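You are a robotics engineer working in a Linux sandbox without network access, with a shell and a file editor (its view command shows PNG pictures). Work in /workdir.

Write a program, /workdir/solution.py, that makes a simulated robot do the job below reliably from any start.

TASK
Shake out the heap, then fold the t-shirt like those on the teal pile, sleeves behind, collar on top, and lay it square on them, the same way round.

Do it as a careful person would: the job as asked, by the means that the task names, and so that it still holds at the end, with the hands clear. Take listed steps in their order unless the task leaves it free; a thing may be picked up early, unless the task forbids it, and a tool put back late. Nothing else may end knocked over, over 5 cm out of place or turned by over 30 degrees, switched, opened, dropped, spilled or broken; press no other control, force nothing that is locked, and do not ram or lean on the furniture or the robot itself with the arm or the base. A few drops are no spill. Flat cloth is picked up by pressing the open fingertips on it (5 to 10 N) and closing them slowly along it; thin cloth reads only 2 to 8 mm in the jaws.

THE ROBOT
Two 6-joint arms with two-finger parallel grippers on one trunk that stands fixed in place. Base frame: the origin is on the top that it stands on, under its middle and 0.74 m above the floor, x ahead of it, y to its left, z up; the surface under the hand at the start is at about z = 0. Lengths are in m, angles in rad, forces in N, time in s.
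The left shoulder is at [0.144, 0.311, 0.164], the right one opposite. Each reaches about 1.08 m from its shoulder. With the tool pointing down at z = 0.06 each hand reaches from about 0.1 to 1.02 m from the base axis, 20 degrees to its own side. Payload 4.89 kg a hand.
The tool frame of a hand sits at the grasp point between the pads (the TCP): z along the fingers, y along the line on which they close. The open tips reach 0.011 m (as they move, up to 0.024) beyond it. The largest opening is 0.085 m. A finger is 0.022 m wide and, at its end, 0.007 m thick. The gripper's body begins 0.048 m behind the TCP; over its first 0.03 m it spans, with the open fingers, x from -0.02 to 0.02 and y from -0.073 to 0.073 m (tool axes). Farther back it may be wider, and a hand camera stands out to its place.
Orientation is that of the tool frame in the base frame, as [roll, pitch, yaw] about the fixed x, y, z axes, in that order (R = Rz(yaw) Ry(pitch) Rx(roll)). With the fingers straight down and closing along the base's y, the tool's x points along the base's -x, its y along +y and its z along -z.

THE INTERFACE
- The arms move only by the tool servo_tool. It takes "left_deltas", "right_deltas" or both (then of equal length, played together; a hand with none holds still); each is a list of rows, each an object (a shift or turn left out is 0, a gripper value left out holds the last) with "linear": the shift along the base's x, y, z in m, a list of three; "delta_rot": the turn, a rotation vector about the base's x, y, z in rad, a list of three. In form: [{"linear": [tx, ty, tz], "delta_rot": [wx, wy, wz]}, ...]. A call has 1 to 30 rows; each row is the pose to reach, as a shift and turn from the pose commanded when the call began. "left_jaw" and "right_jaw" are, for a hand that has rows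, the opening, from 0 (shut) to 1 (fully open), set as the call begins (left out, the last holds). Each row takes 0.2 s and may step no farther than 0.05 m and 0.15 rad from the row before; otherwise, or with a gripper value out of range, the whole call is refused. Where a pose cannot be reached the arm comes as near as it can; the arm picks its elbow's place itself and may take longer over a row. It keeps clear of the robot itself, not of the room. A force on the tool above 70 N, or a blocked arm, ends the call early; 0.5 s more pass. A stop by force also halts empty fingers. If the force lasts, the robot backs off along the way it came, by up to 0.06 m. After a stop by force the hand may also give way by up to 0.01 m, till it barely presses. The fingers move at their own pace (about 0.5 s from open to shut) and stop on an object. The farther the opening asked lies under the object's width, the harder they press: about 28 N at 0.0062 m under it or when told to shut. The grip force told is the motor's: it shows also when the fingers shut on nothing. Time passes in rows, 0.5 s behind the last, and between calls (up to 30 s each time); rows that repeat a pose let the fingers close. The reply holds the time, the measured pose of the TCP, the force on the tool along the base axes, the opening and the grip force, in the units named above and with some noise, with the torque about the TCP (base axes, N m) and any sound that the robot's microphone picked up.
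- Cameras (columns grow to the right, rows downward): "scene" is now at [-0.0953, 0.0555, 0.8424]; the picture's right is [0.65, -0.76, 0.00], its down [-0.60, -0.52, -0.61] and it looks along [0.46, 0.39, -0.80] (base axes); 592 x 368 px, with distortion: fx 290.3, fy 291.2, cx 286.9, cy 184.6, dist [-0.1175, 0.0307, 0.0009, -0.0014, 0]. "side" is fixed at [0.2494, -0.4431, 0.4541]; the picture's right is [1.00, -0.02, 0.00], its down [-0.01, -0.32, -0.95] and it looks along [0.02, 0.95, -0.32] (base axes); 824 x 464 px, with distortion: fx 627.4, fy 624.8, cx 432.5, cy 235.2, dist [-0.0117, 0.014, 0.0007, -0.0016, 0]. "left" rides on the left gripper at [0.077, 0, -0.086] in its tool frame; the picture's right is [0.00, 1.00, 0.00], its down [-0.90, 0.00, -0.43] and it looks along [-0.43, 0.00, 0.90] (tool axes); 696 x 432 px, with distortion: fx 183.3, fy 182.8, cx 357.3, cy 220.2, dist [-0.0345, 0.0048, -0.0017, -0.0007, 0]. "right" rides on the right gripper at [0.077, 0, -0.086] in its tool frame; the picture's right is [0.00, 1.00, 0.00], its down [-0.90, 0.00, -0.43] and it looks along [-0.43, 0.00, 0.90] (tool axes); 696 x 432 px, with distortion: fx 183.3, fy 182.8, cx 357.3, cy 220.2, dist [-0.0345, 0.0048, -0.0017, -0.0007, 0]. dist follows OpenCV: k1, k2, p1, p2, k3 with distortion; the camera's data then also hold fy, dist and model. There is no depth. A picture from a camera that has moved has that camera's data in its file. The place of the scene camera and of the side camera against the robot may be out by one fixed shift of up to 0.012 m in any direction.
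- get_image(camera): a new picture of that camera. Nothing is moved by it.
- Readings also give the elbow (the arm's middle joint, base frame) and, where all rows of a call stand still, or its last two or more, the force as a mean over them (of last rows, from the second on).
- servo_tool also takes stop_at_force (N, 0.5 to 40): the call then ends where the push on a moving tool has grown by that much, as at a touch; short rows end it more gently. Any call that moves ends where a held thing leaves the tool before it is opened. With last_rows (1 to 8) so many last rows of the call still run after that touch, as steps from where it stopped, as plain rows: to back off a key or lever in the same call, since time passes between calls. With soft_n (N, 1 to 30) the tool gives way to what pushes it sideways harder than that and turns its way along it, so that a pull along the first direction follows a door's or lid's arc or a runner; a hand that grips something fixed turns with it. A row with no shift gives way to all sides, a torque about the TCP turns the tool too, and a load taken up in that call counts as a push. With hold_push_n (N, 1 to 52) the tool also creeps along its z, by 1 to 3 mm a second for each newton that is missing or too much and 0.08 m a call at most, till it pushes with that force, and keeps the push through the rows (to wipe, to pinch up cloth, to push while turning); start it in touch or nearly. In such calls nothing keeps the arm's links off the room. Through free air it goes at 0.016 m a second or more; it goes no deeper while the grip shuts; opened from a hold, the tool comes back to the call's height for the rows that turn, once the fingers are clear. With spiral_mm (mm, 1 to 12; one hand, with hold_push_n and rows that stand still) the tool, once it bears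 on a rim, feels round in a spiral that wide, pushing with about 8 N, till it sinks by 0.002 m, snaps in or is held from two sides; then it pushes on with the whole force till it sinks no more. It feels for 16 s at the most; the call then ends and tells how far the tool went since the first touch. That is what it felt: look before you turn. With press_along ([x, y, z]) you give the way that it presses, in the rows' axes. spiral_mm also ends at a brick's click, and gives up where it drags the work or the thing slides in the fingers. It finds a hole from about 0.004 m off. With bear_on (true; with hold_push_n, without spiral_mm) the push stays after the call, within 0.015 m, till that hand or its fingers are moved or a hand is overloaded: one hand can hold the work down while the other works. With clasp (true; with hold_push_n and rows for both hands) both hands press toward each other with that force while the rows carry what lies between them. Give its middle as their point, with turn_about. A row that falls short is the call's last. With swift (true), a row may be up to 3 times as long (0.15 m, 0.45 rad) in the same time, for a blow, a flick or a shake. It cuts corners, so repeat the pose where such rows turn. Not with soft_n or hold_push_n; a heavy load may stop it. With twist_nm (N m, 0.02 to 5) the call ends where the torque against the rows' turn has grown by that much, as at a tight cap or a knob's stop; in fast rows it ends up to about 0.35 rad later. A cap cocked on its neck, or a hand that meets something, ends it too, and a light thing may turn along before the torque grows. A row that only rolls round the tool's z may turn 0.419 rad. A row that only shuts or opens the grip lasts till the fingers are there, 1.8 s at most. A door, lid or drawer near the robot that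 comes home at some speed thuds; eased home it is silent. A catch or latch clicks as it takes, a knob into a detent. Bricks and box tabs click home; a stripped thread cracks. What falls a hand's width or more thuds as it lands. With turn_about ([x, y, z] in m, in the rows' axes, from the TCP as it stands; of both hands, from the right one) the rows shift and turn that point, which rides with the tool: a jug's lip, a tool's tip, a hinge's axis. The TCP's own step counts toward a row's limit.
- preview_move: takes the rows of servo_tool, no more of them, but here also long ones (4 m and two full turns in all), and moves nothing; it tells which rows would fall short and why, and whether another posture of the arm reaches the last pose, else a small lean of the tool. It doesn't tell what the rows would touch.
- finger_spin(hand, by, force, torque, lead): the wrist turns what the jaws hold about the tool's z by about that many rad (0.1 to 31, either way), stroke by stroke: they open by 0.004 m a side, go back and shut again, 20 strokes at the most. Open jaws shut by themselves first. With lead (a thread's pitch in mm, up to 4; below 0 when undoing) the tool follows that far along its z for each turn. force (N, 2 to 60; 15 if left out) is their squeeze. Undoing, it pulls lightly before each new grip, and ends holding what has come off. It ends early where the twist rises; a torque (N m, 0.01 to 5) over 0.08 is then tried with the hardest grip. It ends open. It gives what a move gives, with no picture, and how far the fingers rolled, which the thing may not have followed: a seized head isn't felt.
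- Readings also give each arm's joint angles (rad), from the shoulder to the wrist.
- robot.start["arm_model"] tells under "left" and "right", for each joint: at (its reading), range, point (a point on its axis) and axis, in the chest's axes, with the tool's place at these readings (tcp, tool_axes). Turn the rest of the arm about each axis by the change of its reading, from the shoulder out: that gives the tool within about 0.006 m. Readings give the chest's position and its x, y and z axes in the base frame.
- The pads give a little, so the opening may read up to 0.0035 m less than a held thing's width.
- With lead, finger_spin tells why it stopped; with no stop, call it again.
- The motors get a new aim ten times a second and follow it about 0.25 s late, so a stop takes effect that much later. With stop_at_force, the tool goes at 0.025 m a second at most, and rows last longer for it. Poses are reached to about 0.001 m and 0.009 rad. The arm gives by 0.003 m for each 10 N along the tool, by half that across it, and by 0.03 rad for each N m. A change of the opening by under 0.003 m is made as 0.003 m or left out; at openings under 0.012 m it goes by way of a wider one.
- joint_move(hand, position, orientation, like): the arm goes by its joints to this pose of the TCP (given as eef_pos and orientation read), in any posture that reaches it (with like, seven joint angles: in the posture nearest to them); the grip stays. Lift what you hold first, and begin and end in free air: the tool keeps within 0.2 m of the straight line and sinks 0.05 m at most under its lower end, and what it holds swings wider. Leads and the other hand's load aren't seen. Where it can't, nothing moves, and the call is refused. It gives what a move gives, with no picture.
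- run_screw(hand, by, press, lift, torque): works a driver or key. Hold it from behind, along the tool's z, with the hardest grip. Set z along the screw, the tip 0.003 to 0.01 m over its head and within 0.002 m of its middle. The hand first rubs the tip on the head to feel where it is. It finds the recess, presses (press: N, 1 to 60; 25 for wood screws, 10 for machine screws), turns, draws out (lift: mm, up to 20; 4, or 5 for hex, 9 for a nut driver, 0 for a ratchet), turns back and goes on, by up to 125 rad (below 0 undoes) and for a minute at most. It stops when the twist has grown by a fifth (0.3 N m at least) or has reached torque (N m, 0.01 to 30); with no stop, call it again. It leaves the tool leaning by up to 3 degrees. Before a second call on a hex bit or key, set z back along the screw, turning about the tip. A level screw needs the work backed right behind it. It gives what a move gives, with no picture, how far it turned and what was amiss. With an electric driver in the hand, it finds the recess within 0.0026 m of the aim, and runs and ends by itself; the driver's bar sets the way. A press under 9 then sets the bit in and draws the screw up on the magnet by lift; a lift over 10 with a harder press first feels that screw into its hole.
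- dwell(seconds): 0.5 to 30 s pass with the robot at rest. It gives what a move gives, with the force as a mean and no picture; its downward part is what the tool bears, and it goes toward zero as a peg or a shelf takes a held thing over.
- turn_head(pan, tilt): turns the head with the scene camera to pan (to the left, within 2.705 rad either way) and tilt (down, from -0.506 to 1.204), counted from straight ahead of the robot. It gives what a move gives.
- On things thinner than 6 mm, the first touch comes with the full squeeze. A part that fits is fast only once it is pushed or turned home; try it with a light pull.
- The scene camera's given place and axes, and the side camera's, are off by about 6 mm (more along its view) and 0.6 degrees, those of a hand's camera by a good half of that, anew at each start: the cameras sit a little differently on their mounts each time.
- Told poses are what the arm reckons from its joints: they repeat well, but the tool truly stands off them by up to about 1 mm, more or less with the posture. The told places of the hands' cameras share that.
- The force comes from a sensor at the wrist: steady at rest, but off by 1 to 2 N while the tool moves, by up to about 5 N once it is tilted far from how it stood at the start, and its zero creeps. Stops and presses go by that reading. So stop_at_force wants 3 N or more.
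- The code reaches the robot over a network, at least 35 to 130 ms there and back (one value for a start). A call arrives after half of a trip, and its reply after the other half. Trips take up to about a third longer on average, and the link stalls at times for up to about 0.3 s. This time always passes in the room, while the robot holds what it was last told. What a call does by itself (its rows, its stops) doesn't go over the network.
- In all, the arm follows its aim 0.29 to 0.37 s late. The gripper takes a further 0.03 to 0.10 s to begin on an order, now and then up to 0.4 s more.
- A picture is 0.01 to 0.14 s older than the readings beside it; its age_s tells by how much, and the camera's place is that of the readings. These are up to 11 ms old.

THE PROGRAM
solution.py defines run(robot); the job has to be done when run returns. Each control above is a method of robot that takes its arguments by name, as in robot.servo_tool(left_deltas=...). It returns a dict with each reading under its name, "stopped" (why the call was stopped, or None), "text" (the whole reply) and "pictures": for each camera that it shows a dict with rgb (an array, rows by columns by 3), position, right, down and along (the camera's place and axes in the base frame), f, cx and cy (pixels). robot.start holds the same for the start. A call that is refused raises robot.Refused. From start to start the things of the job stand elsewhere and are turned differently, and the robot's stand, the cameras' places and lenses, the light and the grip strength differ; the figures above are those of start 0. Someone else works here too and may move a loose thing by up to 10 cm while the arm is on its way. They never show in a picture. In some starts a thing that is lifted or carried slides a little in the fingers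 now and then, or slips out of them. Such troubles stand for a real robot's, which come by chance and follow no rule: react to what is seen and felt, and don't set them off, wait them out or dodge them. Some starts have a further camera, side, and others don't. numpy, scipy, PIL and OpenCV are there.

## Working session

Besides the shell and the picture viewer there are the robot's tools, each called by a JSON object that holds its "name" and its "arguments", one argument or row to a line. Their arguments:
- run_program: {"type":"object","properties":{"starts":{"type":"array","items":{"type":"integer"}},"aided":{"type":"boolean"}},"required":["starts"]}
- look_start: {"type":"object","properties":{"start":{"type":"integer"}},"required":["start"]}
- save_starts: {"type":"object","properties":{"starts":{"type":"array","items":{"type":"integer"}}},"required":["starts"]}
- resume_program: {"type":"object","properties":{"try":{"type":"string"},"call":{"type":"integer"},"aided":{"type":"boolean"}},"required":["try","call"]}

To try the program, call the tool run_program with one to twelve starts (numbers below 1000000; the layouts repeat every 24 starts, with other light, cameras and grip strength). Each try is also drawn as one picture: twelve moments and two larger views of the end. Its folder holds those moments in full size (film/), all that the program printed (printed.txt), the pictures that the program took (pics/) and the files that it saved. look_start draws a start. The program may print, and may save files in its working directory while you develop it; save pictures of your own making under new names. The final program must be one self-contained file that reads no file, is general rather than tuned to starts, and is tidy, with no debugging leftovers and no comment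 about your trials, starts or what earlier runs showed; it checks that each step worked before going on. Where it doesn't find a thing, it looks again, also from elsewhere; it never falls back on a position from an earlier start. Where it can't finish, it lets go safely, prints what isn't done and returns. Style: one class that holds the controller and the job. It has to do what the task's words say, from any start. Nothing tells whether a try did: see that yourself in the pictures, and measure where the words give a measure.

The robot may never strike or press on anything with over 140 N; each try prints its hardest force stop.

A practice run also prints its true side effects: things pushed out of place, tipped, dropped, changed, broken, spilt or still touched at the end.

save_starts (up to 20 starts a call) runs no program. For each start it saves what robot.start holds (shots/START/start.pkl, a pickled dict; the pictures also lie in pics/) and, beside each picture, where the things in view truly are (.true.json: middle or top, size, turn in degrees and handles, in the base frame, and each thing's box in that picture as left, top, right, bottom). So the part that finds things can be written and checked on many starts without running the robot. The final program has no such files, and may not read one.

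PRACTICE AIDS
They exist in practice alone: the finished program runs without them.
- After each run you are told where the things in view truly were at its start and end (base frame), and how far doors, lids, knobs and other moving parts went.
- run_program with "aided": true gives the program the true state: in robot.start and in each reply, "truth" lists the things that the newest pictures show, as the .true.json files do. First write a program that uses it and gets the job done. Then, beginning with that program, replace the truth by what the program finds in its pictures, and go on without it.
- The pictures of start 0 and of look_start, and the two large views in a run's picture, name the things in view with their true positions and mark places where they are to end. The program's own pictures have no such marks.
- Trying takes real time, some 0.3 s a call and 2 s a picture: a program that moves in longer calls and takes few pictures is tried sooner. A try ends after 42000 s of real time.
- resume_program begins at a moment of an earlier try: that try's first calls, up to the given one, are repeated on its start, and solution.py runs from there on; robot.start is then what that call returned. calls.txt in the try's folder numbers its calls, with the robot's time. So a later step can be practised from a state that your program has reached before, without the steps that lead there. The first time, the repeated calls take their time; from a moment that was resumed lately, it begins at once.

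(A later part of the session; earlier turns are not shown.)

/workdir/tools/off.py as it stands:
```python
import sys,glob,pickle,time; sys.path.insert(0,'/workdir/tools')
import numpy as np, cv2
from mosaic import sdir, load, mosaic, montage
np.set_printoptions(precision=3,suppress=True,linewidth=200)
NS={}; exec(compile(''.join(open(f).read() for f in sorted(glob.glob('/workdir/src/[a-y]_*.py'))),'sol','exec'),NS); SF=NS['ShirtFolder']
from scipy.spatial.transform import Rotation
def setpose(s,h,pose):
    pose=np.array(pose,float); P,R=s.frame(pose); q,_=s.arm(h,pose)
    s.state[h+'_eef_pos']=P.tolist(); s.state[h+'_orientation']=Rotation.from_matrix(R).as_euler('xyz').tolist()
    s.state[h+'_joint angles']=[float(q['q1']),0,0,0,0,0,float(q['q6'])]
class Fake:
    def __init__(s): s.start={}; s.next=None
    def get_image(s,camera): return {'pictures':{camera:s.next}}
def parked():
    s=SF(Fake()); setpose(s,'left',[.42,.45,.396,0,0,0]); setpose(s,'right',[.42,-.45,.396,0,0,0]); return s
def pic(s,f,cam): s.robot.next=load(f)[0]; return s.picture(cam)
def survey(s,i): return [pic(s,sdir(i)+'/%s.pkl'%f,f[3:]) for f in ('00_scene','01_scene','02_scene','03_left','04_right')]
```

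```bash
cd /workdir && cat tools/base.py; echo -------; cat tools/exp3.py; ls runs/018_start68 runs/018_start68/* | head -120
```

```text
import time, pickle
import numpy as np, cv2
from scipy.spatial.transform import Rotation as Rot
np.set_printoptions(precision=3, suppress=True, linewidth=200)
_log=open('log.txt','a')
import builtins
def print(*a): builtins.print(*a,file=_log,flush=True)
HANDS=('left','right')
DOWN=np.array([[-1.,0,0],[0,1,0],[0,0,-1]])
def rz(a): return Rot.from_rotvec([0,0,a]).as_matrix()
def ry(a): return Rot.from_rotvec([0,a,0]).as_matrix()
def rx(a): return Rot.from_rotvec([a,0,0]).as_matrix()
def down(yaw=0.): return rz(yaw)@DOWN
class B:
    def __init__(s,robot):
        s.r=robot; s.last=robot.start; s.n=0
    def pos(s,h): return np.array(s.last[h+'_eef_pos'])
    def rot(s,h): return Rot.from_euler('xyz',s.last[h+'_orientation']).as_matrix()
    def call(s,name,**k):
        t=time.time()
        r=getattr(s.r,name)(**k)
        if 'left_eef_pos' in r: s.last=r
        L=s.last
        print(name,'t',L['t'],'real %.1f'%(time.time()-t),'stop',(r.get('stopped') or '')[:60],'L',L['left_eef_pos'],L['left_ft_force'],L['left_grip_width'],'R',L['right_eef_pos'],L['right_ft_force'],L['right_grip_width'],list(r.get('pictures',{})))
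        return r
    def truth(s):
        for t in s.last.get('truth',[]):
            print('   ',t)
    def path(s,paths,step=0.045,astep=0.13,hold=0,jaws=None,**k):
        """paths: hand -> list of (pos, rot or None)"""
        hs=list(paths); cur={h:(s.pos(h),s.rot(h)) for h in hs}; seq={h:[] for h in hs}
        base=dict(cur)
        for i in range(len(paths[hs[0]])):
            n=1; tg={}
            for h in hs:
                p,R=paths[h][i]; p=cur[h][0] if p is None else np.array(p,float); R=cur[h][1] if R is None else R
                w=Rot.from_matrix(R@cur[h][1].T).as_rotvec(); tg[h]=(p,R,w)
                n=max(n,int(np.ceil(np.linalg.norm(p-cur[h][0])/step)),int(np.ceil(np.linalg.norm(w)/astep)))
            for h in hs:
                p,R,w=tg[h]
                for j in range(1,n+1):
                    seq[h].append((cur[h][0]+(p-cur[h][0])*j/n,Rot.from_rotvec(w*j/n).as_matrix()@cur[h][1]))
                cur[h]=(p,R)
        for h in hs: seq[h]+=[seq[h][-1]]*hold
        return s.rows(seq,jaws,**k)
    def rows(s,seq,jaws=None,**k):
        hs=list(seq); base={h:(s.pos(h),s.rot(h)) for h in hs}
        N=len(seq[hs[0]])
        for a in range(0,N,30):
            kw=dict(k)
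            for h in hs:
                ch=seq[h][a:a+30]
                kw[h+'_deltas']=[{'linear':(p-base[h][0]).tolist(),'delta_rot':Rot.from_matrix(R@base[h][1].T).as_rotvec().tolist()} for p,R in ch]
                base[h]=ch[-1]
                if jaws and h in jaws: kw[h+'_jaw']=jaws[h]
            r=s.call('servo_tool',**kw)
            if r['stopped']: break
        return r
    def go(s,left=None,right=None,**k):
        return s.path({h:[v] for h,v in (('left',left),('right',right)) if v is not None},**k)
    def jaw(s,n=3,**j):
        kw={}
        for h,v in j.items(): kw[h+'_deltas']=[{}]*n; kw[h+'_jaw']=v
        return s.call('servo_tool',**kw)
    def pic(s,cam,name=None):
        t=time.time()
        r=s.r.get_image(camera=cam); p=r['pictures'][cam]
        name=name or '%02d_%s'%(s.n,cam); s.n+=1
        pickle.dump((p,r.get('truth')),open(name+'.pkl','wb'))
        print('pic',name,'real %.1f'%(time.time()-t))
        if r.get('truth'):
            for t in r['truth']:
                if 'neck' in t: print('    ',{k:v for k,v in t.items() if k not in('name','box')})
        return p
    def shirt(s):
        for cam in ('scene','left','right','side'):
            for t in s.r.get_image(camera=cam).get('truth',[]):
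                if 'neck' in t: return t
    def pinch(s,hs,push=7.,n=1):
        kw={}
        for h in hs: kw[h+'_deltas']=[{}]*n; kw[h+'_jaw']=0.
        r=s.call('servo_tool',hold_push_n=push,**kw); return r
-------
G={}
def easy(h,tip,R):
    for t in (0,0.15,-0.15,0.3,-0.3,0.45,-0.45,0.6,-0.6):
        Q=R@ry(t); P=np.array(tip)-0.024*Q[:,2]; q,_,_=chain(h,P,Q); W=P-0.242*Q[:,2]
        if q[2]<2.65 and np.hypot(W[0]-0.06,abs(W[1])-0.42)>0.19 and 0.5<q[4]<2.6: return Q
    return R
def grab(b,pts,inw):
    todo=dict(pts); out={}
    for i in range(3):
        T={h:(np.array(p)+0.006*i*np.array(inw[h]),easy(h,[p[0],p[1],0.],R)) for h,(p,R) in todo.items()}
        if i: b.path({h:[(b.pos(h)+[0,0,0.03],None)] for h in T},jaws={h:0.7 for h in T})
        b.path({h:[tcp([*p,0.07],R),tcp([*p,0.008+0.011*abs(R[2,0])],R)] for h,(p,R) in T.items()},jaws={h:0.7 for h in T})
        for j in (0.5,0.33,0.17,0.):
            kw={}
            for h in T: kw[h+'_deltas']=[{}]; kw[h+'_jaw']=j
            if j or not G['quick']: kw.update(hold_push_n=7.,press_along=[0,0,-1])
            b.call('servo_tool',**kw)
        print('PINCH',i,G['quick'],{h:(b.last[h+'_grip_width'],round(T[h][1][2,0],2)) for h in T})
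        todo={h:pts[h] for h in T if b.last[h+'_grip_width']<0.001}
        if not todo: break
def wipe(b,d,hs=HANDS):
    kw={}
    for h in hs: kw[h+'_deltas']=[{}]; kw[h+'_jaw']=0.25
    b.call('servo_tool',hold_push_n=3.,press_along=[0,0,-1],**kw)
    b.path({h:[(b.pos(h)+np.r_[d,0],None)] for h in hs},step=0.01,hold_push_n=3.,press_along=[0,0,-1])
    b.path({h:[(b.pos(h)+[0,0,0.12],None)] for h in hs})
def unpinch(b,hs=HANDS):
    kw={}
    for h in hs: kw[h+'_deltas']=[{}]*3
    b.call('servo_tool',hold_push_n=4.,press_along=[0,0,-1],**kw)
    for h in hs: kw[h+'_deltas']=[{}]; kw[h+'_jaw']=0.55
    b.call('servo_tool',hold_push_n=4.,press_along=[0,0,-1],**kw)
    b.path({h:[(b.pos(h)+[0,0,0.12],None)] for h in hs})
def fold(b,pts,o,n,short):
    R0=down(np.arctan2(n[1],n[0])-np.sign(n[1])*np.pi/2); ax=np.cross([0,0,1],[-n[0],-n[1],0])
    grab(b,{h:(p,R0) for h,p in pts.items()},{h:-n for h in pts})
    paths={}
    for h,p in pts.items():
        r=(p-o)@n; l=[]; R1=b.rot(h)
        for a in np.linspace(0,np.pi,9)[1:]:
            R=Rot.from_rotvec(ax*0.6*a/np.pi).as_matrix()@R1
            rr=r-short[h]*a/np.pi
            l.append(tcp(np.r_[p-r*n+rr*np.cos(a)*n,0.003+0.75*r*np.sin(a)+0.012*a/np.pi],R))
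        paths[h]=l
    b.path(paths); release(b)
RL=down(-np.pi/2); RR=down(np.pi/2); Y=0.145
def lay2(b,across):
    P,t=look(b,'a_lay1'); c=np.array(t['own_corners'])[:2,:2]; c=c[np.argsort(-c[:,1])]
    e=(c[0]-c[1])/np.linalg.norm(c[0]-c[1]); f=np.array([e[1],-e[0]]); T=rz(np.arctan2(f[1],f[0]))
    b.go(left=([0.35,0.28,0.15],down()),right=([0.35,-0.06,0.15],down()))
    if across:
        A=C=down(); R=T@ry(-0.5)@down(); grab(b,{'left':(c[0]-0.02*e+0.016*f,R),'right':(c[1]+0.02*e+0.016*f,R)},{'left':-e,'right':e})
    else:
        A,C=RL,RR; grab(b,{'left':(c[0]-0.018*e+0.02*f,T@RL),'right':(c[1]+0.018*e+0.02*f,T@RR)},{'left':f,'right':f})
    w=np.linalg.norm(b.pos('left')-b.pos('right'))/2+0.003
    carry(b,[(0.42,0.25),(0.36,0.48,0.2)],w,A,C,y=Y)
    b.pic('side','b_hang')
    carry(b,[(0.13,0.49,0.6),(0.13,0.43,0.6),(0.28,0.27,0.4),(0.47,0.10,0.2),(0.57,0.03,0.1),(0.61,0.012,0.)],w,A,C,y=Y)
    release(b)
def sides(b):
    for sg in (1,-1):
        P,t=look(b,'c_side%d'%(1-sg),x=0.4)
        if sg==1:
            c=np.array(t['own_corners'])[:2,:2]; c=c[np.argsort(-c[:,1])]; m=c.mean(0); nk=np.array(t['neck'][:2])
            u=(m-nk)/np.linalg.norm(m-nk); e=np.array([-u[1],u[0]])
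        n=sg*e; s=(P-m)@n; a=(P-m)@u
        k=np.argmax(s-0.3*a); sl=P[k]+0.012*u-0.024*n
        k=np.argmax(s+a); hm=P[k]-0.018*u-0.02*n
        if sg==1: b.go(left=([0.33,0.3,0.25],down()),right=([0.55,0.0,0.25],down())); pts={'left':sl,'right':hm}; sh={'left':0.012,'right':0.005}
        else: b.go(left=([0.55,0.14,0.25],down()),right=([0.31,-0.1,0.25],down())); pts={'left':hm,'right':sl}; sh={'right':0.012,'left':0.005}
        fold(b,pts,m+0.092*n,n,sh)
    P,t=look(b,'d_strip',x=0.4)
    return P,m,u,e
def endpts(P,m,u,e,sgn,inset,depth):
    s=(P-m)@e; a=(P-m)@u*sgn; out=[]
    near=a>a.max()-0.07
    for sg in (1,-1):
        y=(s[near]*sg).max()-inset; k=np.abs(s*sg-y)<0.004
        out.append(m+sg*y*e+sgn*(a[k].max()-depth)*u)
    return out
def axis(P):
    m=P.mean(0); (_,_),(w,h),an=cv2.minAreaRect((P*1000).astype('f4')); an=np.radians((an+45)%90-45)
    u=np.array([np.cos(an),np.sin(an)]); return m,u,np.array([-u[1],u[0]])
def take(b,P,sgn,across=False,tilt=0.):
    m,u,e=axis(P); T=rz(np.arctan2(u[1],u[0]))
    pl,pr=endpts(P,m,u,e,sgn,0.02 if across else 0.018,0.016 if across else 0.02)
    A,C=(down(),down()) if across else (RL,RR)
    b.go(left=([pl[0]+0.05,pl[1]+0.03,0.2],A),right=([pr[0]+0.05,pr[1]-0.03,0.2],C))
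    grab(b,{'left':(pl,T@ry(tilt)@A),'right':(pr,T@ry(tilt)@C)},{'left':-e if across else -sgn*u,'right':e if across else -sgn*u})
    return np.linalg.norm(pl-pr)/2+0.002,(pl+pr)/2,A,C
def drape(b,w,A,C,T,end,low=0.02):
    x=end-0.2
    carry(b,[(end,0.44),(end-0.005,0.39),(end-0.035,0.35),(x-0.015,0.19),(x+0.045,0.18,T*.3),(x+0.105,0.15,T*.6),(x+0.165,0.095,T*.9),(end,low,T)],w,A,C,y=Y)
def run(robot):
    b=B(robot); v=(int(os.getcwd().split('start')[-1])-20)//24%8; print('variant',v); G['quick']=v//2%2
    lay1(b); lay2(b,v%2)
    P,m,u,e=sides(b)
    if v in (0,1,2):
        w,c,A,C=take(b,P,-1,v==2,-0.3 if v==2 else 0.)
        carry(b,[(0.27,0.12),(0.36,0.28),(0.42,0.40),(0.42,0.44)],w,A,C,y=Y,hold=2)
        b.pic('side','e_hang'); drape(b,w,A,C,[0.9,0.,1.0][v],0.42); b.pic('side','f_down')
        wipe(b,[0.04,0]) if v==1 else release(b)
    if v in (3,6):
        w,c,A,C=take(b,P,1)
        carry(b,[(0.55,0.12),(0.45,0.3),(0.4,0.48),(0.63,0.48),(0.63,0.42),(0.48,0.27),(0.3,0.1),(0.2,0.03,0.3),(0.16,0.012,0.5)],w,A,C,y=Y)
        release(b); P,t=look(b,'e_up',x=0.4)
        if v==3:
            w,c,A,C=take(b,P,1)
            carry(b,[(0.55,0.12),(0.45,0.3),(0.42,0.44)],w,A,C,y=Y,hold=2); drape(b,w,A,C,0.,0.42); b.pic('side','f_down'); unpinch(b)
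        else:
            m,u,e=axis(P); a=(P-m)@u; s=(P-m)@e; mid=a.max()-0.225; k=np.abs(a-mid)<0.01; T=rz(np.arctan2(u[1],u[0]))
            pl=m+mid*u+(s[k].max()-0.018)*e; pr=m+mid*u+(s[k].min()+0.018)*e; w=np.linalg.norm(pl-pr)/2
            b.go(left=([pl[0],pl[1]+0.03,0.2],A),right=([pr[0],pr[1]-0.03,0.2],C))
            grab(b,{'left':(pl,T@A),'right':(pr,T@C)},{'left':0*u,'right':0*u})
            carry(b,[(pl[0],0.26),(0.55,0.26),(0.55,0.2),(0.43,0.11),(0.32,0.025,-0.3)],w,A,C,y=Y); b.pic('side','f_down'); release(b)
    if v in (4,5,7):
        w,c,A,C=take(b,P,1); a=(P-m)@u; L=a.max()-a.min(); x0=c[0]; r=(L-0.05)/2
        carry(b,[(x0-r+r*np.cos(a),0.005+0.02*a/np.pi+0.8*r*np.sin(a),-0.15*a/np.pi) for a in np.linspace(0,np.pi,9)[1:]],w,A,C,y=c[1])
        release(b); P,t=look(b,'e_packet',0.3,0.14,0.25)
        if v==5:
            w,c,A,C=take(b,P,1)
            carry(b,[(c[0]-0.06,0.13),(0.3,0.26),(0.55,0.26),(0.55,0.2),(0.43,0.11,-0.3),(0.3,0.025,-0.6)],w,A,C,y=Y); release(b)
            P,t=look(b,'f_packet',0.38,0.14,0.25); w,c,A,C=take(b,P,1)
        else: w,c,A,C=take(b,P,-1,v==7,-0.3 if v==7 else 0.)
        T={4:0.,5:0.,7:1.0}[v]
        carry(b,[(c[0]+(-0.06 if v==5 else 0.06),0.13),(0.36,0.26),(0.22,0.26),(0.22,0.2),(0.33,0.11,T/2),(0.43,0.025,T)],w,A,C,y=Y)
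        b.pic('side','f_down')
        wipe(b,[0.04,0]) if v==4 else unpinch(b) if v==5 else release(b)
    look(b,'g_end',0.36,0.12,0.2); b.pic('side','h_end')
runs/018_start68/a_lay1.pkl
runs/018_start68/b_hang.pkl
runs/018_start68/c_side0.pkl
runs/018_start68/c_side2.pkl
runs/018_start68/calls.txt
runs/018_start68/d_strip.pkl
runs/018_start68/e_hang.pkl
runs/018_start68/f_down.pkl
runs/018_start68/film.png
runs/018_start68/g_end.pkl
runs/018_start68/h_end.pkl
runs/018_start68/log.txt
runs/018_start68/printed.txt
runs/018_start68/solution.py

runs/018_start68:
a_lay1.pkl
b_hang.pkl
c_side0.pkl
c_side2.pkl
calls.txt
d_strip.pkl
e_hang.pkl
f_down.pkl
film
film.png
g_end.pkl
h_end.pkl
log.txt
pics
printed.txt
solution.py

runs/018_start68/film:
00_0s.png
01_3s.png
02_11s.png
03_21s.png
04_34s.png
05_48s.png
06_62s.png
07_73s.png
08_86s.png
09_111s.png
10_129s.png
11_143s.png

runs/018_start68/pics:
000_left.json
000_left.png
000_right.json
000_right.png
000_scene.json
000_scene.png
000_side.json
000_side.png
002_scene.json
002_scene.png
004_scene.json
004_scene.png
005_scene.json
005_scene.png
011_scene.json
011_scene.png
012_scene.json
012_scene.png
022_left.json
022_left.png
023_left.json
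023_left.png
034_side.json
034_side.png
040_left.json
040_left.png
041_left.json
041_left.png
055_left.json
055_left.png
056_left.json
056_left.png
069_left.json
069_left.png
070_left.json
070_left.png
080_side.json
080_side.png
083_side.json
083_side.png
086_left.json
086_left.png
087_left.json
087_left.png
088_side.json
088_side.png
```

```bash
cd /workdir && cat tools/mock.py; cat tools/v.py; cat tools/py; cat tools/grid.py
```

```text
"""kinematic mock: no cloth physics; the shirt's outline is scripted by stage"""
from off import *
import os
src=''.join(open(f).read() for f in sorted(glob.glob('/workdir/src/*.py'))); G={}; exec(compile(src,'solution','exec'),G); open('/tmp/sol.py','w').write(src)
L=pickle.load(open('/workdir/tools/layouts.pkl','rb'))
class Mock:
    class Refused(Exception): pass
    def __init__(m,i):
        m.i=i; m.start=pickle.load(open('/workdir/shots/%d/start.pkl'%i,'rb')); m.s=s=SF(m); s.state=dict(m.start); s.table=L[i]['table']; s.pile=L[i]['pile']; m.worst={}; m.n=0; m.rel=[]
        c=L[i]['cuffs']; a=s.angle(c[1]-c[0]); m.poly=c.mean(0)+np.array([(-.125,.012),(-.08,-.05),(-.04,-.09),(.04,-.09),(.085,-.04),(.126,0),(.085,.04),(.04,.09),(-.04,.09),(-.07,.05)])@s.axes(a); m.print=None
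    def reply(m): return dict(m.s.state,stopped=None)
    def turn_head(m,pan,tilt): m.s.state['head pan, tilt']=[pan,tilt]; m.s.state['t']+=1.3; return m.reply()
    def servo_tool(m,**k):
        s=m.s; P={}; n=0
        for h in ('left','right'):
            rows=k.get(h+'_deltas')
            if rows is None: continue
            assert 0<len(rows)<=30 and n in(0,len(rows)); n=len(rows)
            p0,R0=s.frame(s.pose(h)); pl,Rl=p0,R0; P[h]=[]; f=3 if k.get('swift') else 1
            for r in rows:
                p=p0+r.get('linear',[0,0,0]); R=Rotation.from_rotvec(r.get('delta_rot',[0,0,0])).as_matrix()@R0
                assert np.linalg.norm(p-pl)<=0.05*f and Rotation.from_matrix(R@Rl.T).magnitude()<=0.15*f,(p-pl,Rotation.from_matrix(R@Rl.T).magnitude())
                pl,Rl=p,R; s.state[h+'_eef_pos']=p.tolist(); s.state[h+'_orientation']=Rotation.from_matrix(R).as_euler('xyz').tolist(); q=s.pose(h); setpose(s,h,q); P[h].append(q)
            if h+'_jaw' in k:
                was=s.state[h+'_grip_width']; s.state[h+'_grip_width']=max(0.085*k[h+'_jaw'],0.004)
                if was<0.005 and k[h+'_jaw']>0: m.rel.append(P[h][0][:2])
                if k[h+'_jaw']==0: m.got=np.array([s.pose(x)[:2] for x in ('left','right')])
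        sp={}
        for h in ('left','right'):
            sl,sp[h]=s.slack(h,np.array(P.get(h,[s.pose(h)]*n))); key=(m.job.step,'free' if k.get('swift') else 'work'); m.worst[key]=min(m.worst.get(key,1),sl.min())
            if sl.min()<-0.008: G['log']('NEG',h,np.round(sl,3),P.get(h,[0]*n)[sl.argmin()])
        ap=s.apart(sp['left'],sp['right']); m.worst[key]=min(m.worst[key],ap.min())
        if ap.min()<-0.008: G['log']('NEG apart',np.round(ap,3))
        if len(m.rel)==2: m.released(np.array(m.rel)); m.rel=[]
        s.state['t']=round(s.state['t']+0.2*n+0.6+(0.6 if 'hold_push_n' in k else 0),1); return m.reply()
    def released(m,p):
        s=m.s; m.n+=1; c=p.mean(0); a=s.angle(p[0]-p[1])-np.pi/2; sym=lambda h:np.vstack([h,np.array(h)[::-1]*[1,-1]])
        if m.n<=2 and np.cos(s.pile['heading'])<0: a+=np.pi
        if m.n==1: m.poly=c+sym([(-.31,.157),(-.07,.157),(-.05,.22),(.015,.25)])@s.axes(a); m.print=c-0.05*s.unit(a)
        if m.n==2: m.c,m.a=c-0.2*s.unit(a),a; m.half=np.array([(0.22,0.157),(-0.04,0.157),(-0.03,0.215),(-0.11,0.26),(-0.21,0.058),(-0.22,0.05),(-0.212,0)]); m.poly=m.c+sym(m.half)@s.axes(a); m.print=None
        strip=np.array([(.22,.09),(-.195,.09),(-.21,.058),(-.22,.05),(-.212,0)])
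        if m.n==3:
            sg=np.sign((m.got.mean(0)-m.c)@s.axes(m.a)[1]); m.poly=m.c+np.vstack([strip,m.half[::-1]*[1,-1]])*[1,sg]@s.axes(m.a)
        if m.n==4: m.poly=m.c+sym(strip)@s.axes(m.a)
        if m.n==5: m.poly=m.c+sym([(0,.09),(.21,.09),(.225,.05)])@s.axes(m.a); m.print=m.c+0.08*s.unit(m.a)
        if m.n==6: m.poly=None
    def get_image(m,camera):
        s=m.s
        if camera in('scene','side'):
            k=int(round(s.state['head pan, tilt'][0]/0.9))+1; return {'pictures':{camera:load(sdir(m.i)+'/%02d_scene.pkl'%k)[0]}}
        l=s.lens(camera); P,R=s.frame(s.pose(camera)); p=dict(l,position=P+R@l['position'],**{k:R@l[k] for k in('right','down','along')})
        im=np.full(l['rgb'].shape,150,'u1')
        def draw(poly,z,col):
            poly=np.vstack([np.linspace(a,b,12) for a,b in zip(poly,np.roll(poly,-1,0))]); u,v,ok=s.project(p,np.c_[poly,np.full(len(poly),z)])
            if ok.sum()>2: cv2.fillPoly(im,[np.round(np.c_[u,v][ok]*16).astype('i4')],col,cv2.LINE_AA,4)
        star=np.array([(0.045 if k%2 else 0.025)*s.unit(k*np.pi/6) for k in range(12)])
        if m.poly is not None: draw(m.poly,0.004,(45,110,100))
        if m.poly is not None and m.print is not None: draw(m.print+star,0.004,(160,160,160))
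        q=s.pile; draw(q['centre']+q['size']/2*np.array([(1,1),(1,-1),(-1,-1),(-1,1)])@s.axes(q['heading']),0.038,(45,110,100)); draw(q['centre']-0.03*s.unit(q['heading'])+star,0.042,(160,160,160))
        p['rgb']=im; return {'pictures':{camera:p}}
if __name__=='__main__':
    for i in map(int,sys.argv[1:]):
        d='/tmp/mock_start%d'%i; os.system('rm -rf %s; mkdir %s'%(d,d)); os.chdir(d); G['_log']=None; G['variant'](i); t=time.time()
        m=Mock(i); m.job=G['Dev'](m); m.job.extra=False; m.job.do_job()
        print(i,'t',m.s.state['t'],'cpu %.0f'%(time.time()-t),'released',m.n,{k:round(float(v),3) for k,v in m.worst.items() if v<-0.002},flush=True)
"""v.py run starts width cols spec... ; spec = glob prefix (after NN_), optional #k for kth match; look pictures drawn as plan views (prefix r: raw)"""
from off import *
import os
s=parked()
def view(f,W,mode):
    p=load(f)[0]
    if mode=='r' or 'screens' not in p or 'scene' in f:
        im=p['rgb'][...,::-1]
        if mode=='c':
            h,w=im.shape[:2]; im=im[int(h*.25):int(h*.9),int(w*.25):int(w*.75)]
        return np.clip(im*1.3,0,255).astype('u1')
    eye=p['position']; c=eye[:2]+p['along'][:2]*0
    g,col,seen=s.plan_view(p,c,0.6,0.004,0.01); t=s.teal(col,seen); b=s.blobs(g,t,0.005)
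    if b: c=min((g[x].mean(0) for x in b[:2]),key=lambda q:np.linalg.norm(q-c))
    R=float(os.environ.get('R',0.32)); g,col,seen=s.plan_view(p,c,R,float(os.environ.get('Z',0.004)),2*R/W)
    im=np.ascontiguousarray(np.clip(col*float(os.environ.get('G',1.5)),0,255).astype('u1')[::-1,::-1,::-1])
    px=lambda q:(int((c[1]+R-q[1])*W/2/R),int((c[0]+R-q[0])*W/2/R))
    for x in np.arange(-.3,1,.1):
        for y in np.arange(-.9,1,.1): cv2.circle(im,px((x,y)),1,(0,0,255),-1)
    cv2.putText(im,'c %.2f %.2f'%tuple(c),(2,W-4),0,0.4,(0,255,255))
    for k,q in p.get('marks',[]): cv2.drawMarker(im,px(q),(0,255,255) if k else (255,0,255),0,8)
    return im
run,starts,W,C=sys.argv[1],sys.argv[2],int(sys.argv[3]),int(sys.argv[4]); ims=[];lab=[]
ds=sorted(glob.glob('/workdir/runs/'+run+'*'),key=lambda d:int(d.split('start')[1]))
if starts!='all': ds=[d for n in starts.split(',') for d in ds if d.split('start')[1]==n]
for d in ds:
    for sp in sys.argv[5:]:
        mode,sp=sp.split(':') if ':' in sp else ('t',sp); sp,k=sp.split('#') if '#' in sp else (sp,'0')
        fs=sorted(glob.glob(d+'/[0-9][0-9]_'+sp+'*.pkl'))
        for f in (fs if k=='*' else fs[int(k):][:1] or [None]):
            if f is None and os.environ.get('SKIP'): continue
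            ims.append(view(f,W,mode) if f else np.zeros((10,W,3),'u1')); lab.append(d.split('start')[1]+' '+(os.path.basename(f)[:-4] if f else ''))
cv2.imwrite('/workdir/view/'+os.environ.get('O','a')+'.png',montage(ims,C,W,lab))
#!/bin/bash
PYTHONPATH=/workdir/tools:$PYTHONPATH exec python3 "$@"
import sys,glob,os; sys.path.insert(0,'/workdir/tools')
from ov import *
# grid.py run width spec...  one row per start
ds=sorted(glob.glob('/workdir/runs/'+sys.argv[1]+'*'),key=lambda d:int(d.split('start')[1])); W=int(sys.argv[2])
if 'S' in os.environ: ds=[d for d in ds if d.split('start')[1] in os.environ['S'].split(',')]
X=eval(os.environ.get('X','(0.1,0.7)')); Y=eval(os.environ.get('Y','(-0.16,0.44)'))
ims=[];lab=[]
for d in ds:
    for s in sys.argv[3:]:
        k,n=s.split(':'); f=sorted(sum([glob.glob(d+'/'+m+'*.pkl') for m in n.split(',')],[]))
        ims.append({'r':raw,'z':tips,'c':lambda f:crop(f,W),'t':lambda f:top(f,x=X,y=Y,res=(Y[1]-Y[0])/W)}[k](f[0]) if f else np.zeros((10,W,3),'u1')); lab.append(d.split('start')[1]+' '+n)
cv2.imwrite('/workdir/view/a.png',montage(ims,int(os.environ.get('C',len(sys.argv)-3)),W,lab))
```

```bash
cd /workdir && sed -n '/^def tcp/,/^G={}/p' runs/018_start68/solution.py | head -120; cat runs/018_start68/log.txt | cut -c1-200 | head -120
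```

```text
def tcp(tip,R): return (np.array(tip,float)-0.024*R[:,2],R)
def grab(b,pts,jaw=0.7):
    b.go(**{h:([p[0],p[1],0.12],R) for h,(p,R) in pts.items()},jaws={h:jaw for h in pts})
    b.go(**{h:([p[0],p[1],0.031],R) for h,(p,R) in pts.items()})
    b.pinch(list(pts))
def release(b,hs=HANDS,side=(0,0,0)):
    b.path({h:[(None,None),(None,None),(b.pos(h)-0.04*b.rot(h)[:,2],None),(b.pos(h)+[0,0,0.12]+np.array(side),None)] for h in hs},jaws={h:0.3 for h in hs})
def look(b,name,x=0.35,y=0.14,z=0.33):
    b.go(left=([x,y,z],down()),right=([0.45,-0.3,0.3],down()),jaws={'left':1})
    p=b.pic('left',name); t=[t for t in b.r.get_image(camera='left')['truth'] if 'neck' in t][0]
    return cloth_pts(p,None),t
def carry(b,l,w,RL,RR,y=0.14,**k):
    a={'left':[],'right':[]}
    for q in l:
        R=ry(q[2] if len(q)>2 else 0.)
        a['left'].append(tcp([q[0],y+w,q[1]],R@RL)); a['right'].append(tcp([q[0],y-w,q[1]],R@RR))
    b.path(a,**k)
def fold(b,pts,o,n,short):
    # o: point on fold line, n: outward normal
    R0=down(np.arctan2(n[1],n[0])-np.sign(n[1])*np.pi/2); ax=np.cross([0,0,1],[-n[0],-n[1],0])
    grab(b,{h:(p,R0) for h,p in pts.items()})
    paths={}
    for h,p in pts.items():
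        r=(p-o)@n; l=[]
        for a in np.linspace(0,np.pi,9)[1:]:
            R=Rot.from_rotvec(ax*0.6*a/np.pi).as_matrix()@R0
            rr=r-short[h]*a/np.pi
            l.append(tcp(np.r_[p-r*n+rr*np.cos(a)*n,0.003+0.75*r*np.sin(a)+0.012*a/np.pi],R))
        paths[h]=l
    b.path(paths); release(b)

def press(b,hs,push=7.,jaw=None):
    kw={}
    for h in hs:
        kw[h+'_deltas']=[{}]
        if jaw is not None: kw[h+'_jaw']=jaw
    return b.call('servo_tool',hold_push_n=push,**kw)
def cuff(b,h,k):
    for i in range(4):
        q=np.array(b.shirt()['own_corners'][k]); c=np.array(b.shirt()['centre']); d=(c-q)[:2]; q[:2]+=0.012*d/np.linalg.norm(d)
        b.path({h:[([q[0],q[1],0.12],down()),([q[0],q[1],0.032],down())]},jaws={h:0.5}); press(b,[h]); press(b,[h],jaw=0.)
        if b.last[h+'_grip_width']>0.001: return
def lay1(b):
    b.call('turn_head',pan=0.0,tilt=0.95)
    c=np.array(b.shirt()['own_corners']); p=c[2]; q=c[3]
    b.go(left=([0.42,0.45,0.35],down()),right=([p[0],p[1],0.15],down()))
    cuff(b,'right',2)
    b.go(right=([p[0]+0.1,p[1]-0.15,0.15],down()),left=([q[0]+0.05,q[1],0.2],down()))
    cuff(b,'left',3)
    b.go(left=([0.38,0.31,0.4],down()),right=([0.38,-0.11,0.4],down()))
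    carry(b,[(0.28,0.36),(0.28,0.29),(0.4,0.17),(0.62,0.04)],0.232,down(),down(),y=0.11)
    release(b)
G={}
variant 2
turn_head t 1.4 real 0.9 stop  L [0.4337, 0.5368, 0.3395] [0.1, -0.2, -0.1] 0.0853 R [0.4664, 0.0889, 0.3037] [0.2, 0.1, 0.2] 0.0853 []
servo_tool t 3.1 real 1.2 stop  L [0.4201, 0.4504, 0.3498] [0.2, 0.5, 0.2] 0.0853 R [0.3926, 0.201, 0.1499] [-0.2, 0.1, 0.2] 0.0853 []
servo_tool t 4.6 real 19.1 stop  L [0.4204, 0.4502, 0.3498] [-0.1, 0.5, 0.2] 0.0853 R [0.3875, 0.2114, 0.0317] [-0.1, 0.5, 0.5] 0.0425 []
servo_tool t 5.5 real 22.2 stop  L [0.4204, 0.4501, 0.3497] [0.1, 0.7, 0.2] 0.0853 R [0.3875, 0.2114, 0.0294] [-0.2, 0.0, 0.6] 0.0425 []
servo_tool t 11.2 real 180.6 stop  L [0.4204, 0.4501, 0.3498] [-0.1, 0.5, 0.0] 0.0853 R [0.3879, 0.2123, 0.0276] [0.4, 1.2, 6.3] 0.004 []
servo_tool t 13.1 real 62.5 stop  L [0.3307, 0.3723, 0.2] [-0.3, 0.2, -0.2] 0.0853 R [0.4924, 0.0499, 0.1462] [-0.3, 0.2, -0.2] 0.0037 []
servo_tool t 14.7 real 44.5 stop  L [0.3486, 0.3416, 0.0329] [-0.3, 0.2, 0.7] 0.0425 R [0.4924, 0.05, 0.1461] [-0.4, 0.3, -0.6] 0.0037 []
servo_tool t 15.6 real 28.9 stop  L [0.348, 0.3416, 0.0304] [-0.1, -0.1, 0.8] 0.0425 R [0.4924, 0.05, 0.146] [-0.4, 0.2, -0.5] 0.0037 []
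servo_tool t 21.3 real 195.5 stop  L [0.3483, 0.3418, 0.0267] [0.6, 0.1, 6.5] 0.004 R [0.4924, 0.05, 0.1461] [-0.4, 0.3, -0.3] 0.0037 []
servo_tool t 23.8 real 76.4 stop  L [0.3796, 0.3095, 0.3973] [0.0, -0.8, -0.7] 0.004 R [0.3797, -0.1099, 0.4006] [0.0, 1.2, -0.2] 0.0037 []
servo_tool t 27.6 real 102.0 stop  L [0.6197, 0.3418, 0.0634] [-0.6, -1.1, 0.2] 0.004 R [0.6196, -0.1216, 0.0633] [-0.4, 2.5, 0.7] 0.0019 []
servo_tool t 29.5 real 34.5 stop  L [0.6197, 0.3421, 0.1844] [-0.2, -0.3, -0.6] 0.0251 R [0.6197, -0.1216, 0.1835] [-0.2, 0.1, 0.1] 0.026 []
servo_tool t 32.1 real 2.0 stop  L [0.3497, 0.1397, 0.3296] [0.2, 0.5, -0.1] 0.0853 R [0.4503, -0.2999, 0.3] [-0.4, 0.3, 0.3] 0.026 []
pic a_lay1 real 0.9
     {'centre': [0.562, 0.092, 0.007], 'corners': [[0.358, -0.044, 0.002], [0.667, -0.125, 0.003], [0.638, 0.315, 0.011], [0.381, 0.263, 0.002]], 'top_z': 0.042, 'own_corners': [[0.381, 0.263, 0.002],
servo_tool t 34.3 real 1.6 stop  L [0.3506, 0.2802, 0.1504] [-0.1, 0.0, 0.1] 0.0853 R [0.3504, -0.0604, 0.1504] [-0.7, 0.0, 0.4] 0.026 []
servo_tool t 38.1 real 8.1 stop  L [0.3993, 0.2435, 0.0315] [-0.3, 0.0, 0.9] 0.0592 R [0.3806, -0.0255, 0.0317] [-0.2, 0.3, 0.1] 0.0601 []
servo_tool t 39.2 real 19.4 stop  L [0.3992, 0.2435, 0.0314] [-0.2, 0.3, 0.5] 0.0425 R [0.3805, -0.0255, 0.0316] [-0.4, 0.4, 0.4] 0.0428 []
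servo_tool t 40.3 real 21.0 stop  L [0.3993, 0.2434, 0.0303] [-0.6, 0.1, 0.6] 0.0285 R [0.3806, -0.0257, 0.0308] [0.0, -0.2, 0.2] 0.0279 []
servo_tool t 42.4 real 52.7 stop  L [0.3993, 0.2434, 0.0267] [-1.1, 0.0, 6.4] 0.0133 R [0.3809, -0.0251, 0.0262] [-1.3, 0.5, 7.2] 0.0112 []
servo_tool t 48.1 real 157.7 stop  L [0.3997, 0.2434, 0.0264] [-0.8, 0.3, 6.1] 0.0025 R [0.3805, -0.0249, 0.026] [0.2, -0.6, 7.2] 0.0025 []
PINCH 0 1 {'left': (0.0025, np.float64(0.0)), 'right': (0.0025, np.float64(0.0))}
servo_tool t 51.2 real 73.5 stop  L [0.3643, 0.2823, 0.501] [0.0, 0.2, -0.8] 0.0025 R [0.364, 0.0062, 0.5006] [0.0, 0.0, 0.4] 0.0019 []
pic b_hang real 1.8
     {'centre': [0.356, 0.143, 0.26], 'corners': [[0.323, 0.324, 0.139], [0.328, -0.058, 0.142], [0.367, -0.044, 0.15], [0.377, 0.329, 0.134]], 'top_z': 0.492, 'own_corners': [[0.35, 0.303, 0.477], [0
servo_tool t 56.5 real 115.5 stop  L [0.6101, 0.2823, 0.0362] [-0.5, 0.0, -0.1] 0.0019 R [0.6096, 0.0079, 0.0358] [0.2, -0.3, 0.7] 0.0019 []
servo_tool t 58.4 real 40.2 stop  L [0.6105, 0.2826, 0.1566] [-0.4, 0.1, -0.3] 0.0251 R [0.6103, 0.0081, 0.1561] [-0.1, -0.3, -0.7] 0.026 []
servo_tool t 61.9 real 6.3 stop  L [0.4002, 0.1405, 0.3301] [0.2, 0.4, -0.4] 0.0853 R [0.4502, -0.3001, 0.3002] [-0.3, 0.0, 0.2] 0.026 []
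pic c_side0 real 1.1
     {'centre': [0.398, 0.144, 0.004], 'corners': [[0.272, 0.353, 0.018], [0.294, -0.084, 0.005], [0.616, -0.007, 0.008], [0.616, 0.296, 0.01]], 'top_z': 0.029, 'own_corners': [[0.617, 0.294, 0.025], 
servo_tool t 64.5 real 1.8 stop  L [0.3292, 0.2997, 0.249] [-0.2, -0.3, 0.6] 0.0853 R [0.5495, 0.0004, 0.2497] [0.3, -0.2, 0.5] 0.026 []
servo_tool t 67.2 real 10.1 stop  L [0.2957, 0.3283, 0.0347] [0.5, 0.9, 0.4] 0.0592 R [0.6005, 0.2698, 0.0325] [0.2, 0.1, 0.5] 0.0601 []
servo_tool t 69.9 real 65.6 stop  L [0.2962, 0.3283, 0.0258] [-0.4, 1.1, 4.6] 0.0425 R [0.601, 0.2699, 0.0239] [-1.0, -0.7, 7.7] 0.0428 []
servo_tool t 71.4 real 39.8 stop  L [0.2966, 0.3278, 0.0276] [0.3, 0.4, 8.4] 0.026 R [0.6013, 0.2693, 0.0257] [1.0, -0.6, 7.1] 0.0264 []
servo_tool t 72.7 real 46.5 stop  L [0.2965, 0.328, 0.0281] [0.7, -0.1, 7.3] 0.0139 R [0.601, 0.2688, 0.0262] [0.2, -1.1, 7.8] 0.0127 []
servo_tool t 78.4 real 192.2 stop  L [0.2961, 0.328, 0.028] [0.4, 0.7, 6.4] 0.0047 R [0.6009, 0.2694, 0.0262] [-0.8, -1.0, 7.0] 0.0053 []
PINCH 0 1 {'left': (0.0047, np.float64(0.3)), 'right': (0.0053, np.float64(0.0))}
servo_tool t 80.9 real 86.0 stop  L [0.2962, 0.1429, 0.0314] [0.5, 0.3, 1.1] 0.0043 R [0.5997, 0.1981, 0.0316] [0.0, -0.7, 1.6] 0.0047 []
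servo_tool t 83.0 real 58.2 stop  L [0.2958, 0.1427, 0.1517] [0.6, 0.2, -0.2] 0.0257 R [0.6004, 0.1984, 0.1513] [0.7, -1.3, 0.8] 0.0257 []
servo_tool t 86.3 real 7.2 stop  L [0.4011, 0.14, 0.3302] [-0.3, 0.3, -0.8] 0.0853 R [0.4499, -0.3003, 0.2991] [0.0, -0.2, 0.2] 0.0257 []
pic c_side2 real 1.4
     {'centre': [0.401, 0.123, 0.006], 'corners': [[0.192, 0.206, 0.002], [0.302, -0.08, 0.005], [0.626, 0.016, 0.011], [0.628, 0.23, 0.005]], 'top_z': 0.038, 'own_corners': [[0.62, 0.197, 0.025], [0.
servo_tool t 88.3 real 1.5 stop  L [0.5497, 0.1401, 0.2496] [-0.4, 0.4, -0.2] 0.0853 R [0.3093, -0.1001, 0.2506] [-0.4, 0.0, -0.3] 0.0257 []
servo_tool t 90.6 real 14.2 stop  L [0.6014, 0.028, 0.0317] [0.1, -0.2, 0.4] 0.0601 R [0.3202, -0.0594, 0.032] [-0.2, -0.7, 0.1] 0.0595 []
servo_tool t 95.6 real 147.4 stop  L [0.6019, 0.0275, 0.0243] [0.4, 0.2, 7.2] 0.0425 R [0.3209, -0.0597, 0.024] [-0.8, 0.2, 6.3] 0.0425 []
servo_tool t 96.9 real 41.9 stop  L [0.6025, 0.0282, 0.0257] [0.9, 1.0, 7.9] 0.026 R [0.3211, -0.0589, 0.0258] [-1.4, 1.0, 7.3] 0.0264 []
servo_tool t 98.2 real 42.0 stop  L [0.6024, 0.0279, 0.0262] [0.1, 1.9, 6.7] 0.0139 R [0.3209, -0.0588, 0.0263] [0.7, 1.5, 7.0] 0.0139 []
servo_tool t 103.9 real 200.1 stop  L [0.6021, 0.0276, 0.0265] [0.2, 0.6, 6.5] 0.0056 R [0.321, -0.0584, 0.0263] [0.4, 1.2, 7.3] 0.0053 []
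PINCH 0 1 {'left': (0.0056, np.float64(0.0)), 'right': (0.0053, np.float64(0.0))}
servo_tool t 106.2 real 83.7 stop  L [0.6002, 0.0898, 0.0324] [-2.2, 0.2, 3.2] 0.0053 R [0.3171, 0.1642, 0.0326] [0.2, 0.7, 0.3] 0.0031 []
servo_tool t 108.1 real 57.9 stop  L [0.6003, 0.0897, 0.1514] [-1.7, 0.7, 0.8] 0.0251 R [0.317, 0.1634, 0.1525] [0.1, 1.5, -0.2] 0.0251 []
servo_tool t 111.2 real 3.2 stop  L [0.3998, 0.14, 0.3298] [0.2, -0.4, -0.4] 0.0853 R [0.4502, -0.3001, 0.2989] [0.3, 0.4, 0.3] 0.0251 []
pic d_strip real 1.3
     {'centre': [0.405, 0.142, 0.01], 'corners': [[0.216, 0.223, 0.012], [0.227, 0.066, 0.014], [0.632, 0.063, 0.003], [0.636, 0.216, 0.005]], 'top_z': 0.04, 'own_corners': [[0.627, 0.179, 0.021], [0.
servo_tool t 113.9 real 1.9 stop  L [0.2745, 0.2318, 0.1999] [0.1, -0.3, 0.0] 0.0853 R [0.2875, 0.0423, 0.201] [-0.5, -0.3, 0.3] 0.0251 []
servo_tool t 115.6 real 5.3 stop  L [0.2265, 0.2027, 0.0329] [2.3, 4.7, 0.6] 0.0601 R [0.231, 0.0712, 0.0334] [-2.1, -4.1, -0.3] 0.0601 []
servo_tool t 116.7 real 20.6 stop  L [0.2267, 0.2025, 0.0324] [0.0, 0.6, 0.4] 0.0428 R [0.2317, 0.0724, 0.0335] [-0.1, 0.3, -0.2] 0.0428 []
servo_tool t 117.8 real 27.3 stop  L [0.227, 0.2025, 0.0317] [0.3, 0.4, 0.3] 0.0279 R [0.2318, 0.0724, 0.0316] [-0.1, 0.3, 0.2] 0.0279 []
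servo_tool t 123.5 real 169.0 stop  L [0.2276, 0.2025, 0.0273] [-1.0, 1.2, 9.4] 0.0133 R [0.2319, 0.0728, 0.0278] [-1.1, -0.1, 7.3] 0.0136 []
servo_tool t 129.2 real 187.2 stop  L [0.2274, 0.2023, 0.0274] [0.6, 0.9, 6.3] 0.0043 R [0.2317, 0.0733, 0.0276] [-0.4, 1.8, 4.2] 0.0025 []
PINCH 0 1 {'left': (0.0043, np.float64(0.15)), 'right': (0.0025, np.float64(-0.3))}
servo_tool t 132.8 real 108.3 stop  L [0.4194, 0.2126, 0.461] [-0.3, -1.6, -1.2] 0.004 R [0.42, 0.0767, 0.4616] [0.0, 1.5, -0.4] 0.0025 []
pic e_hang real 2.9
     {'centre': [0.452, 0.148, 0.281], 'corners': [[0.399, 0.075, 0.442], [0.5, 0.083, 0.076], [0.496, 0.228, 0.06], [0.406, 0.214, 0.432]], 'top_z': 0.463, 'own_corners': [[0.492, 0.185, 0.062], [0.4
servo_tool t 137.9 real 159.6 stop  L [0.4409, 0.2122, 0.0339] [-1.7, 0.9, 6.0] 0.004 R [0.4404, 0.0771, 0.0325] [0.5, 0.9, 2.6] 0.0025 []
pic f_down real 4.1
     {'centre': [0.366, 0.151, 0.013], 'corners': [[0.269, 0.058, 0.019], [0.451, 0.026, 0.013], [0.472, 0.251, 0.02], [0.281, 0.245, 0.021]], 'top_z': 0.054, 'own_corners': [[0.484, 0.212, 0.01], [0.
servo_tool t 140.5 real 97.1 stop  L [0.44, 0.2121, 0.1536] [0.0, 2.3, 1.7] 0.026 R [0.4396, 0.0775, 0.1528] [0.6, -0.7, 1.7] 0.0251 []
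servo_tool t 143.2 real 14.7 stop  L [0.3604, 0.1206, 0.1998] [0.5, 0.2, -0.1] 0.0849 R [0.4496, -0.3003, 0.3] [-0.3, -0.2, 0.1] 0.0251 []
pic g_end real 0.9
     {'centre': [0.369, 0.149, 0.014], 'corners': [[0.268, 0.058, 0.019], [0.452, 0.022, 0.01], [0.474, 0.253, 0.015], [0.28, 0.243, 0.022]], 'top_z': 0.047, 'own_corners': [[0.484, 0.212, 0.002], [0.
pic h_end real 1.0
     {'centre': [0.369, 0.149, 0.014], 'corners': [[0.268, 0.058, 0.019], [0.452, 0.022, 0.01], [0.474, 0.253, 0.015], [0.28, 0.243, 0.022]], 'top_z': 0.047, 'own_corners': [[0.484, 0.212, 0.002], [0.
```

View /workdir/runs/018_start68/film.png

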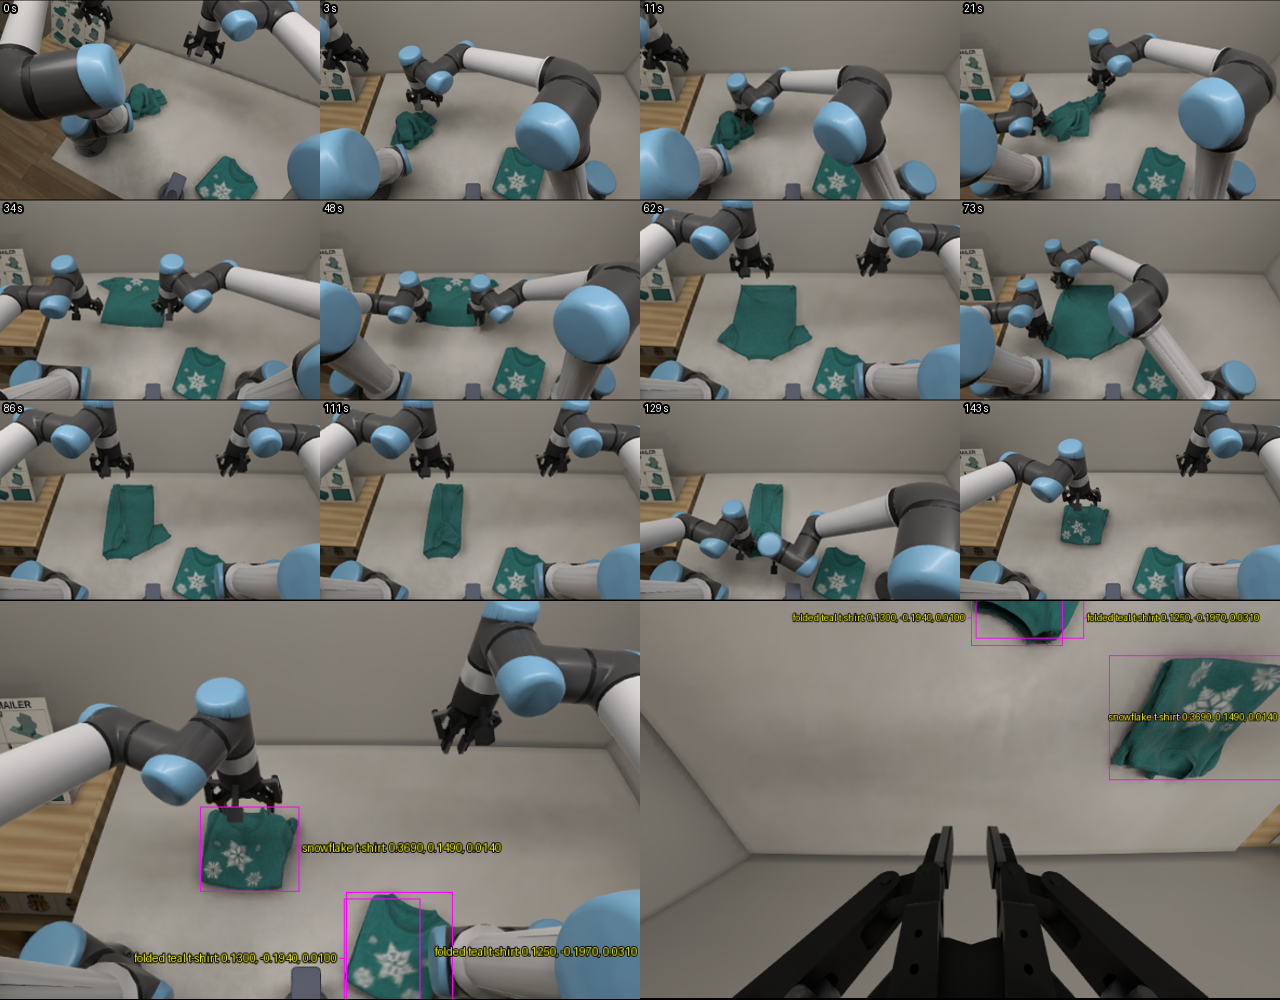

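```bash
cd /workdir && S=68 C=3 tools/py tools/grid.py 018 520 t:c_side0 t:c_side2 t:d_strip r:e_hang r:f_down t:g_end && cp view/a.png view/b.png; C=4 tools/py tools/grid.py 018 400 t:d_strip
```

```text
(no output)
```

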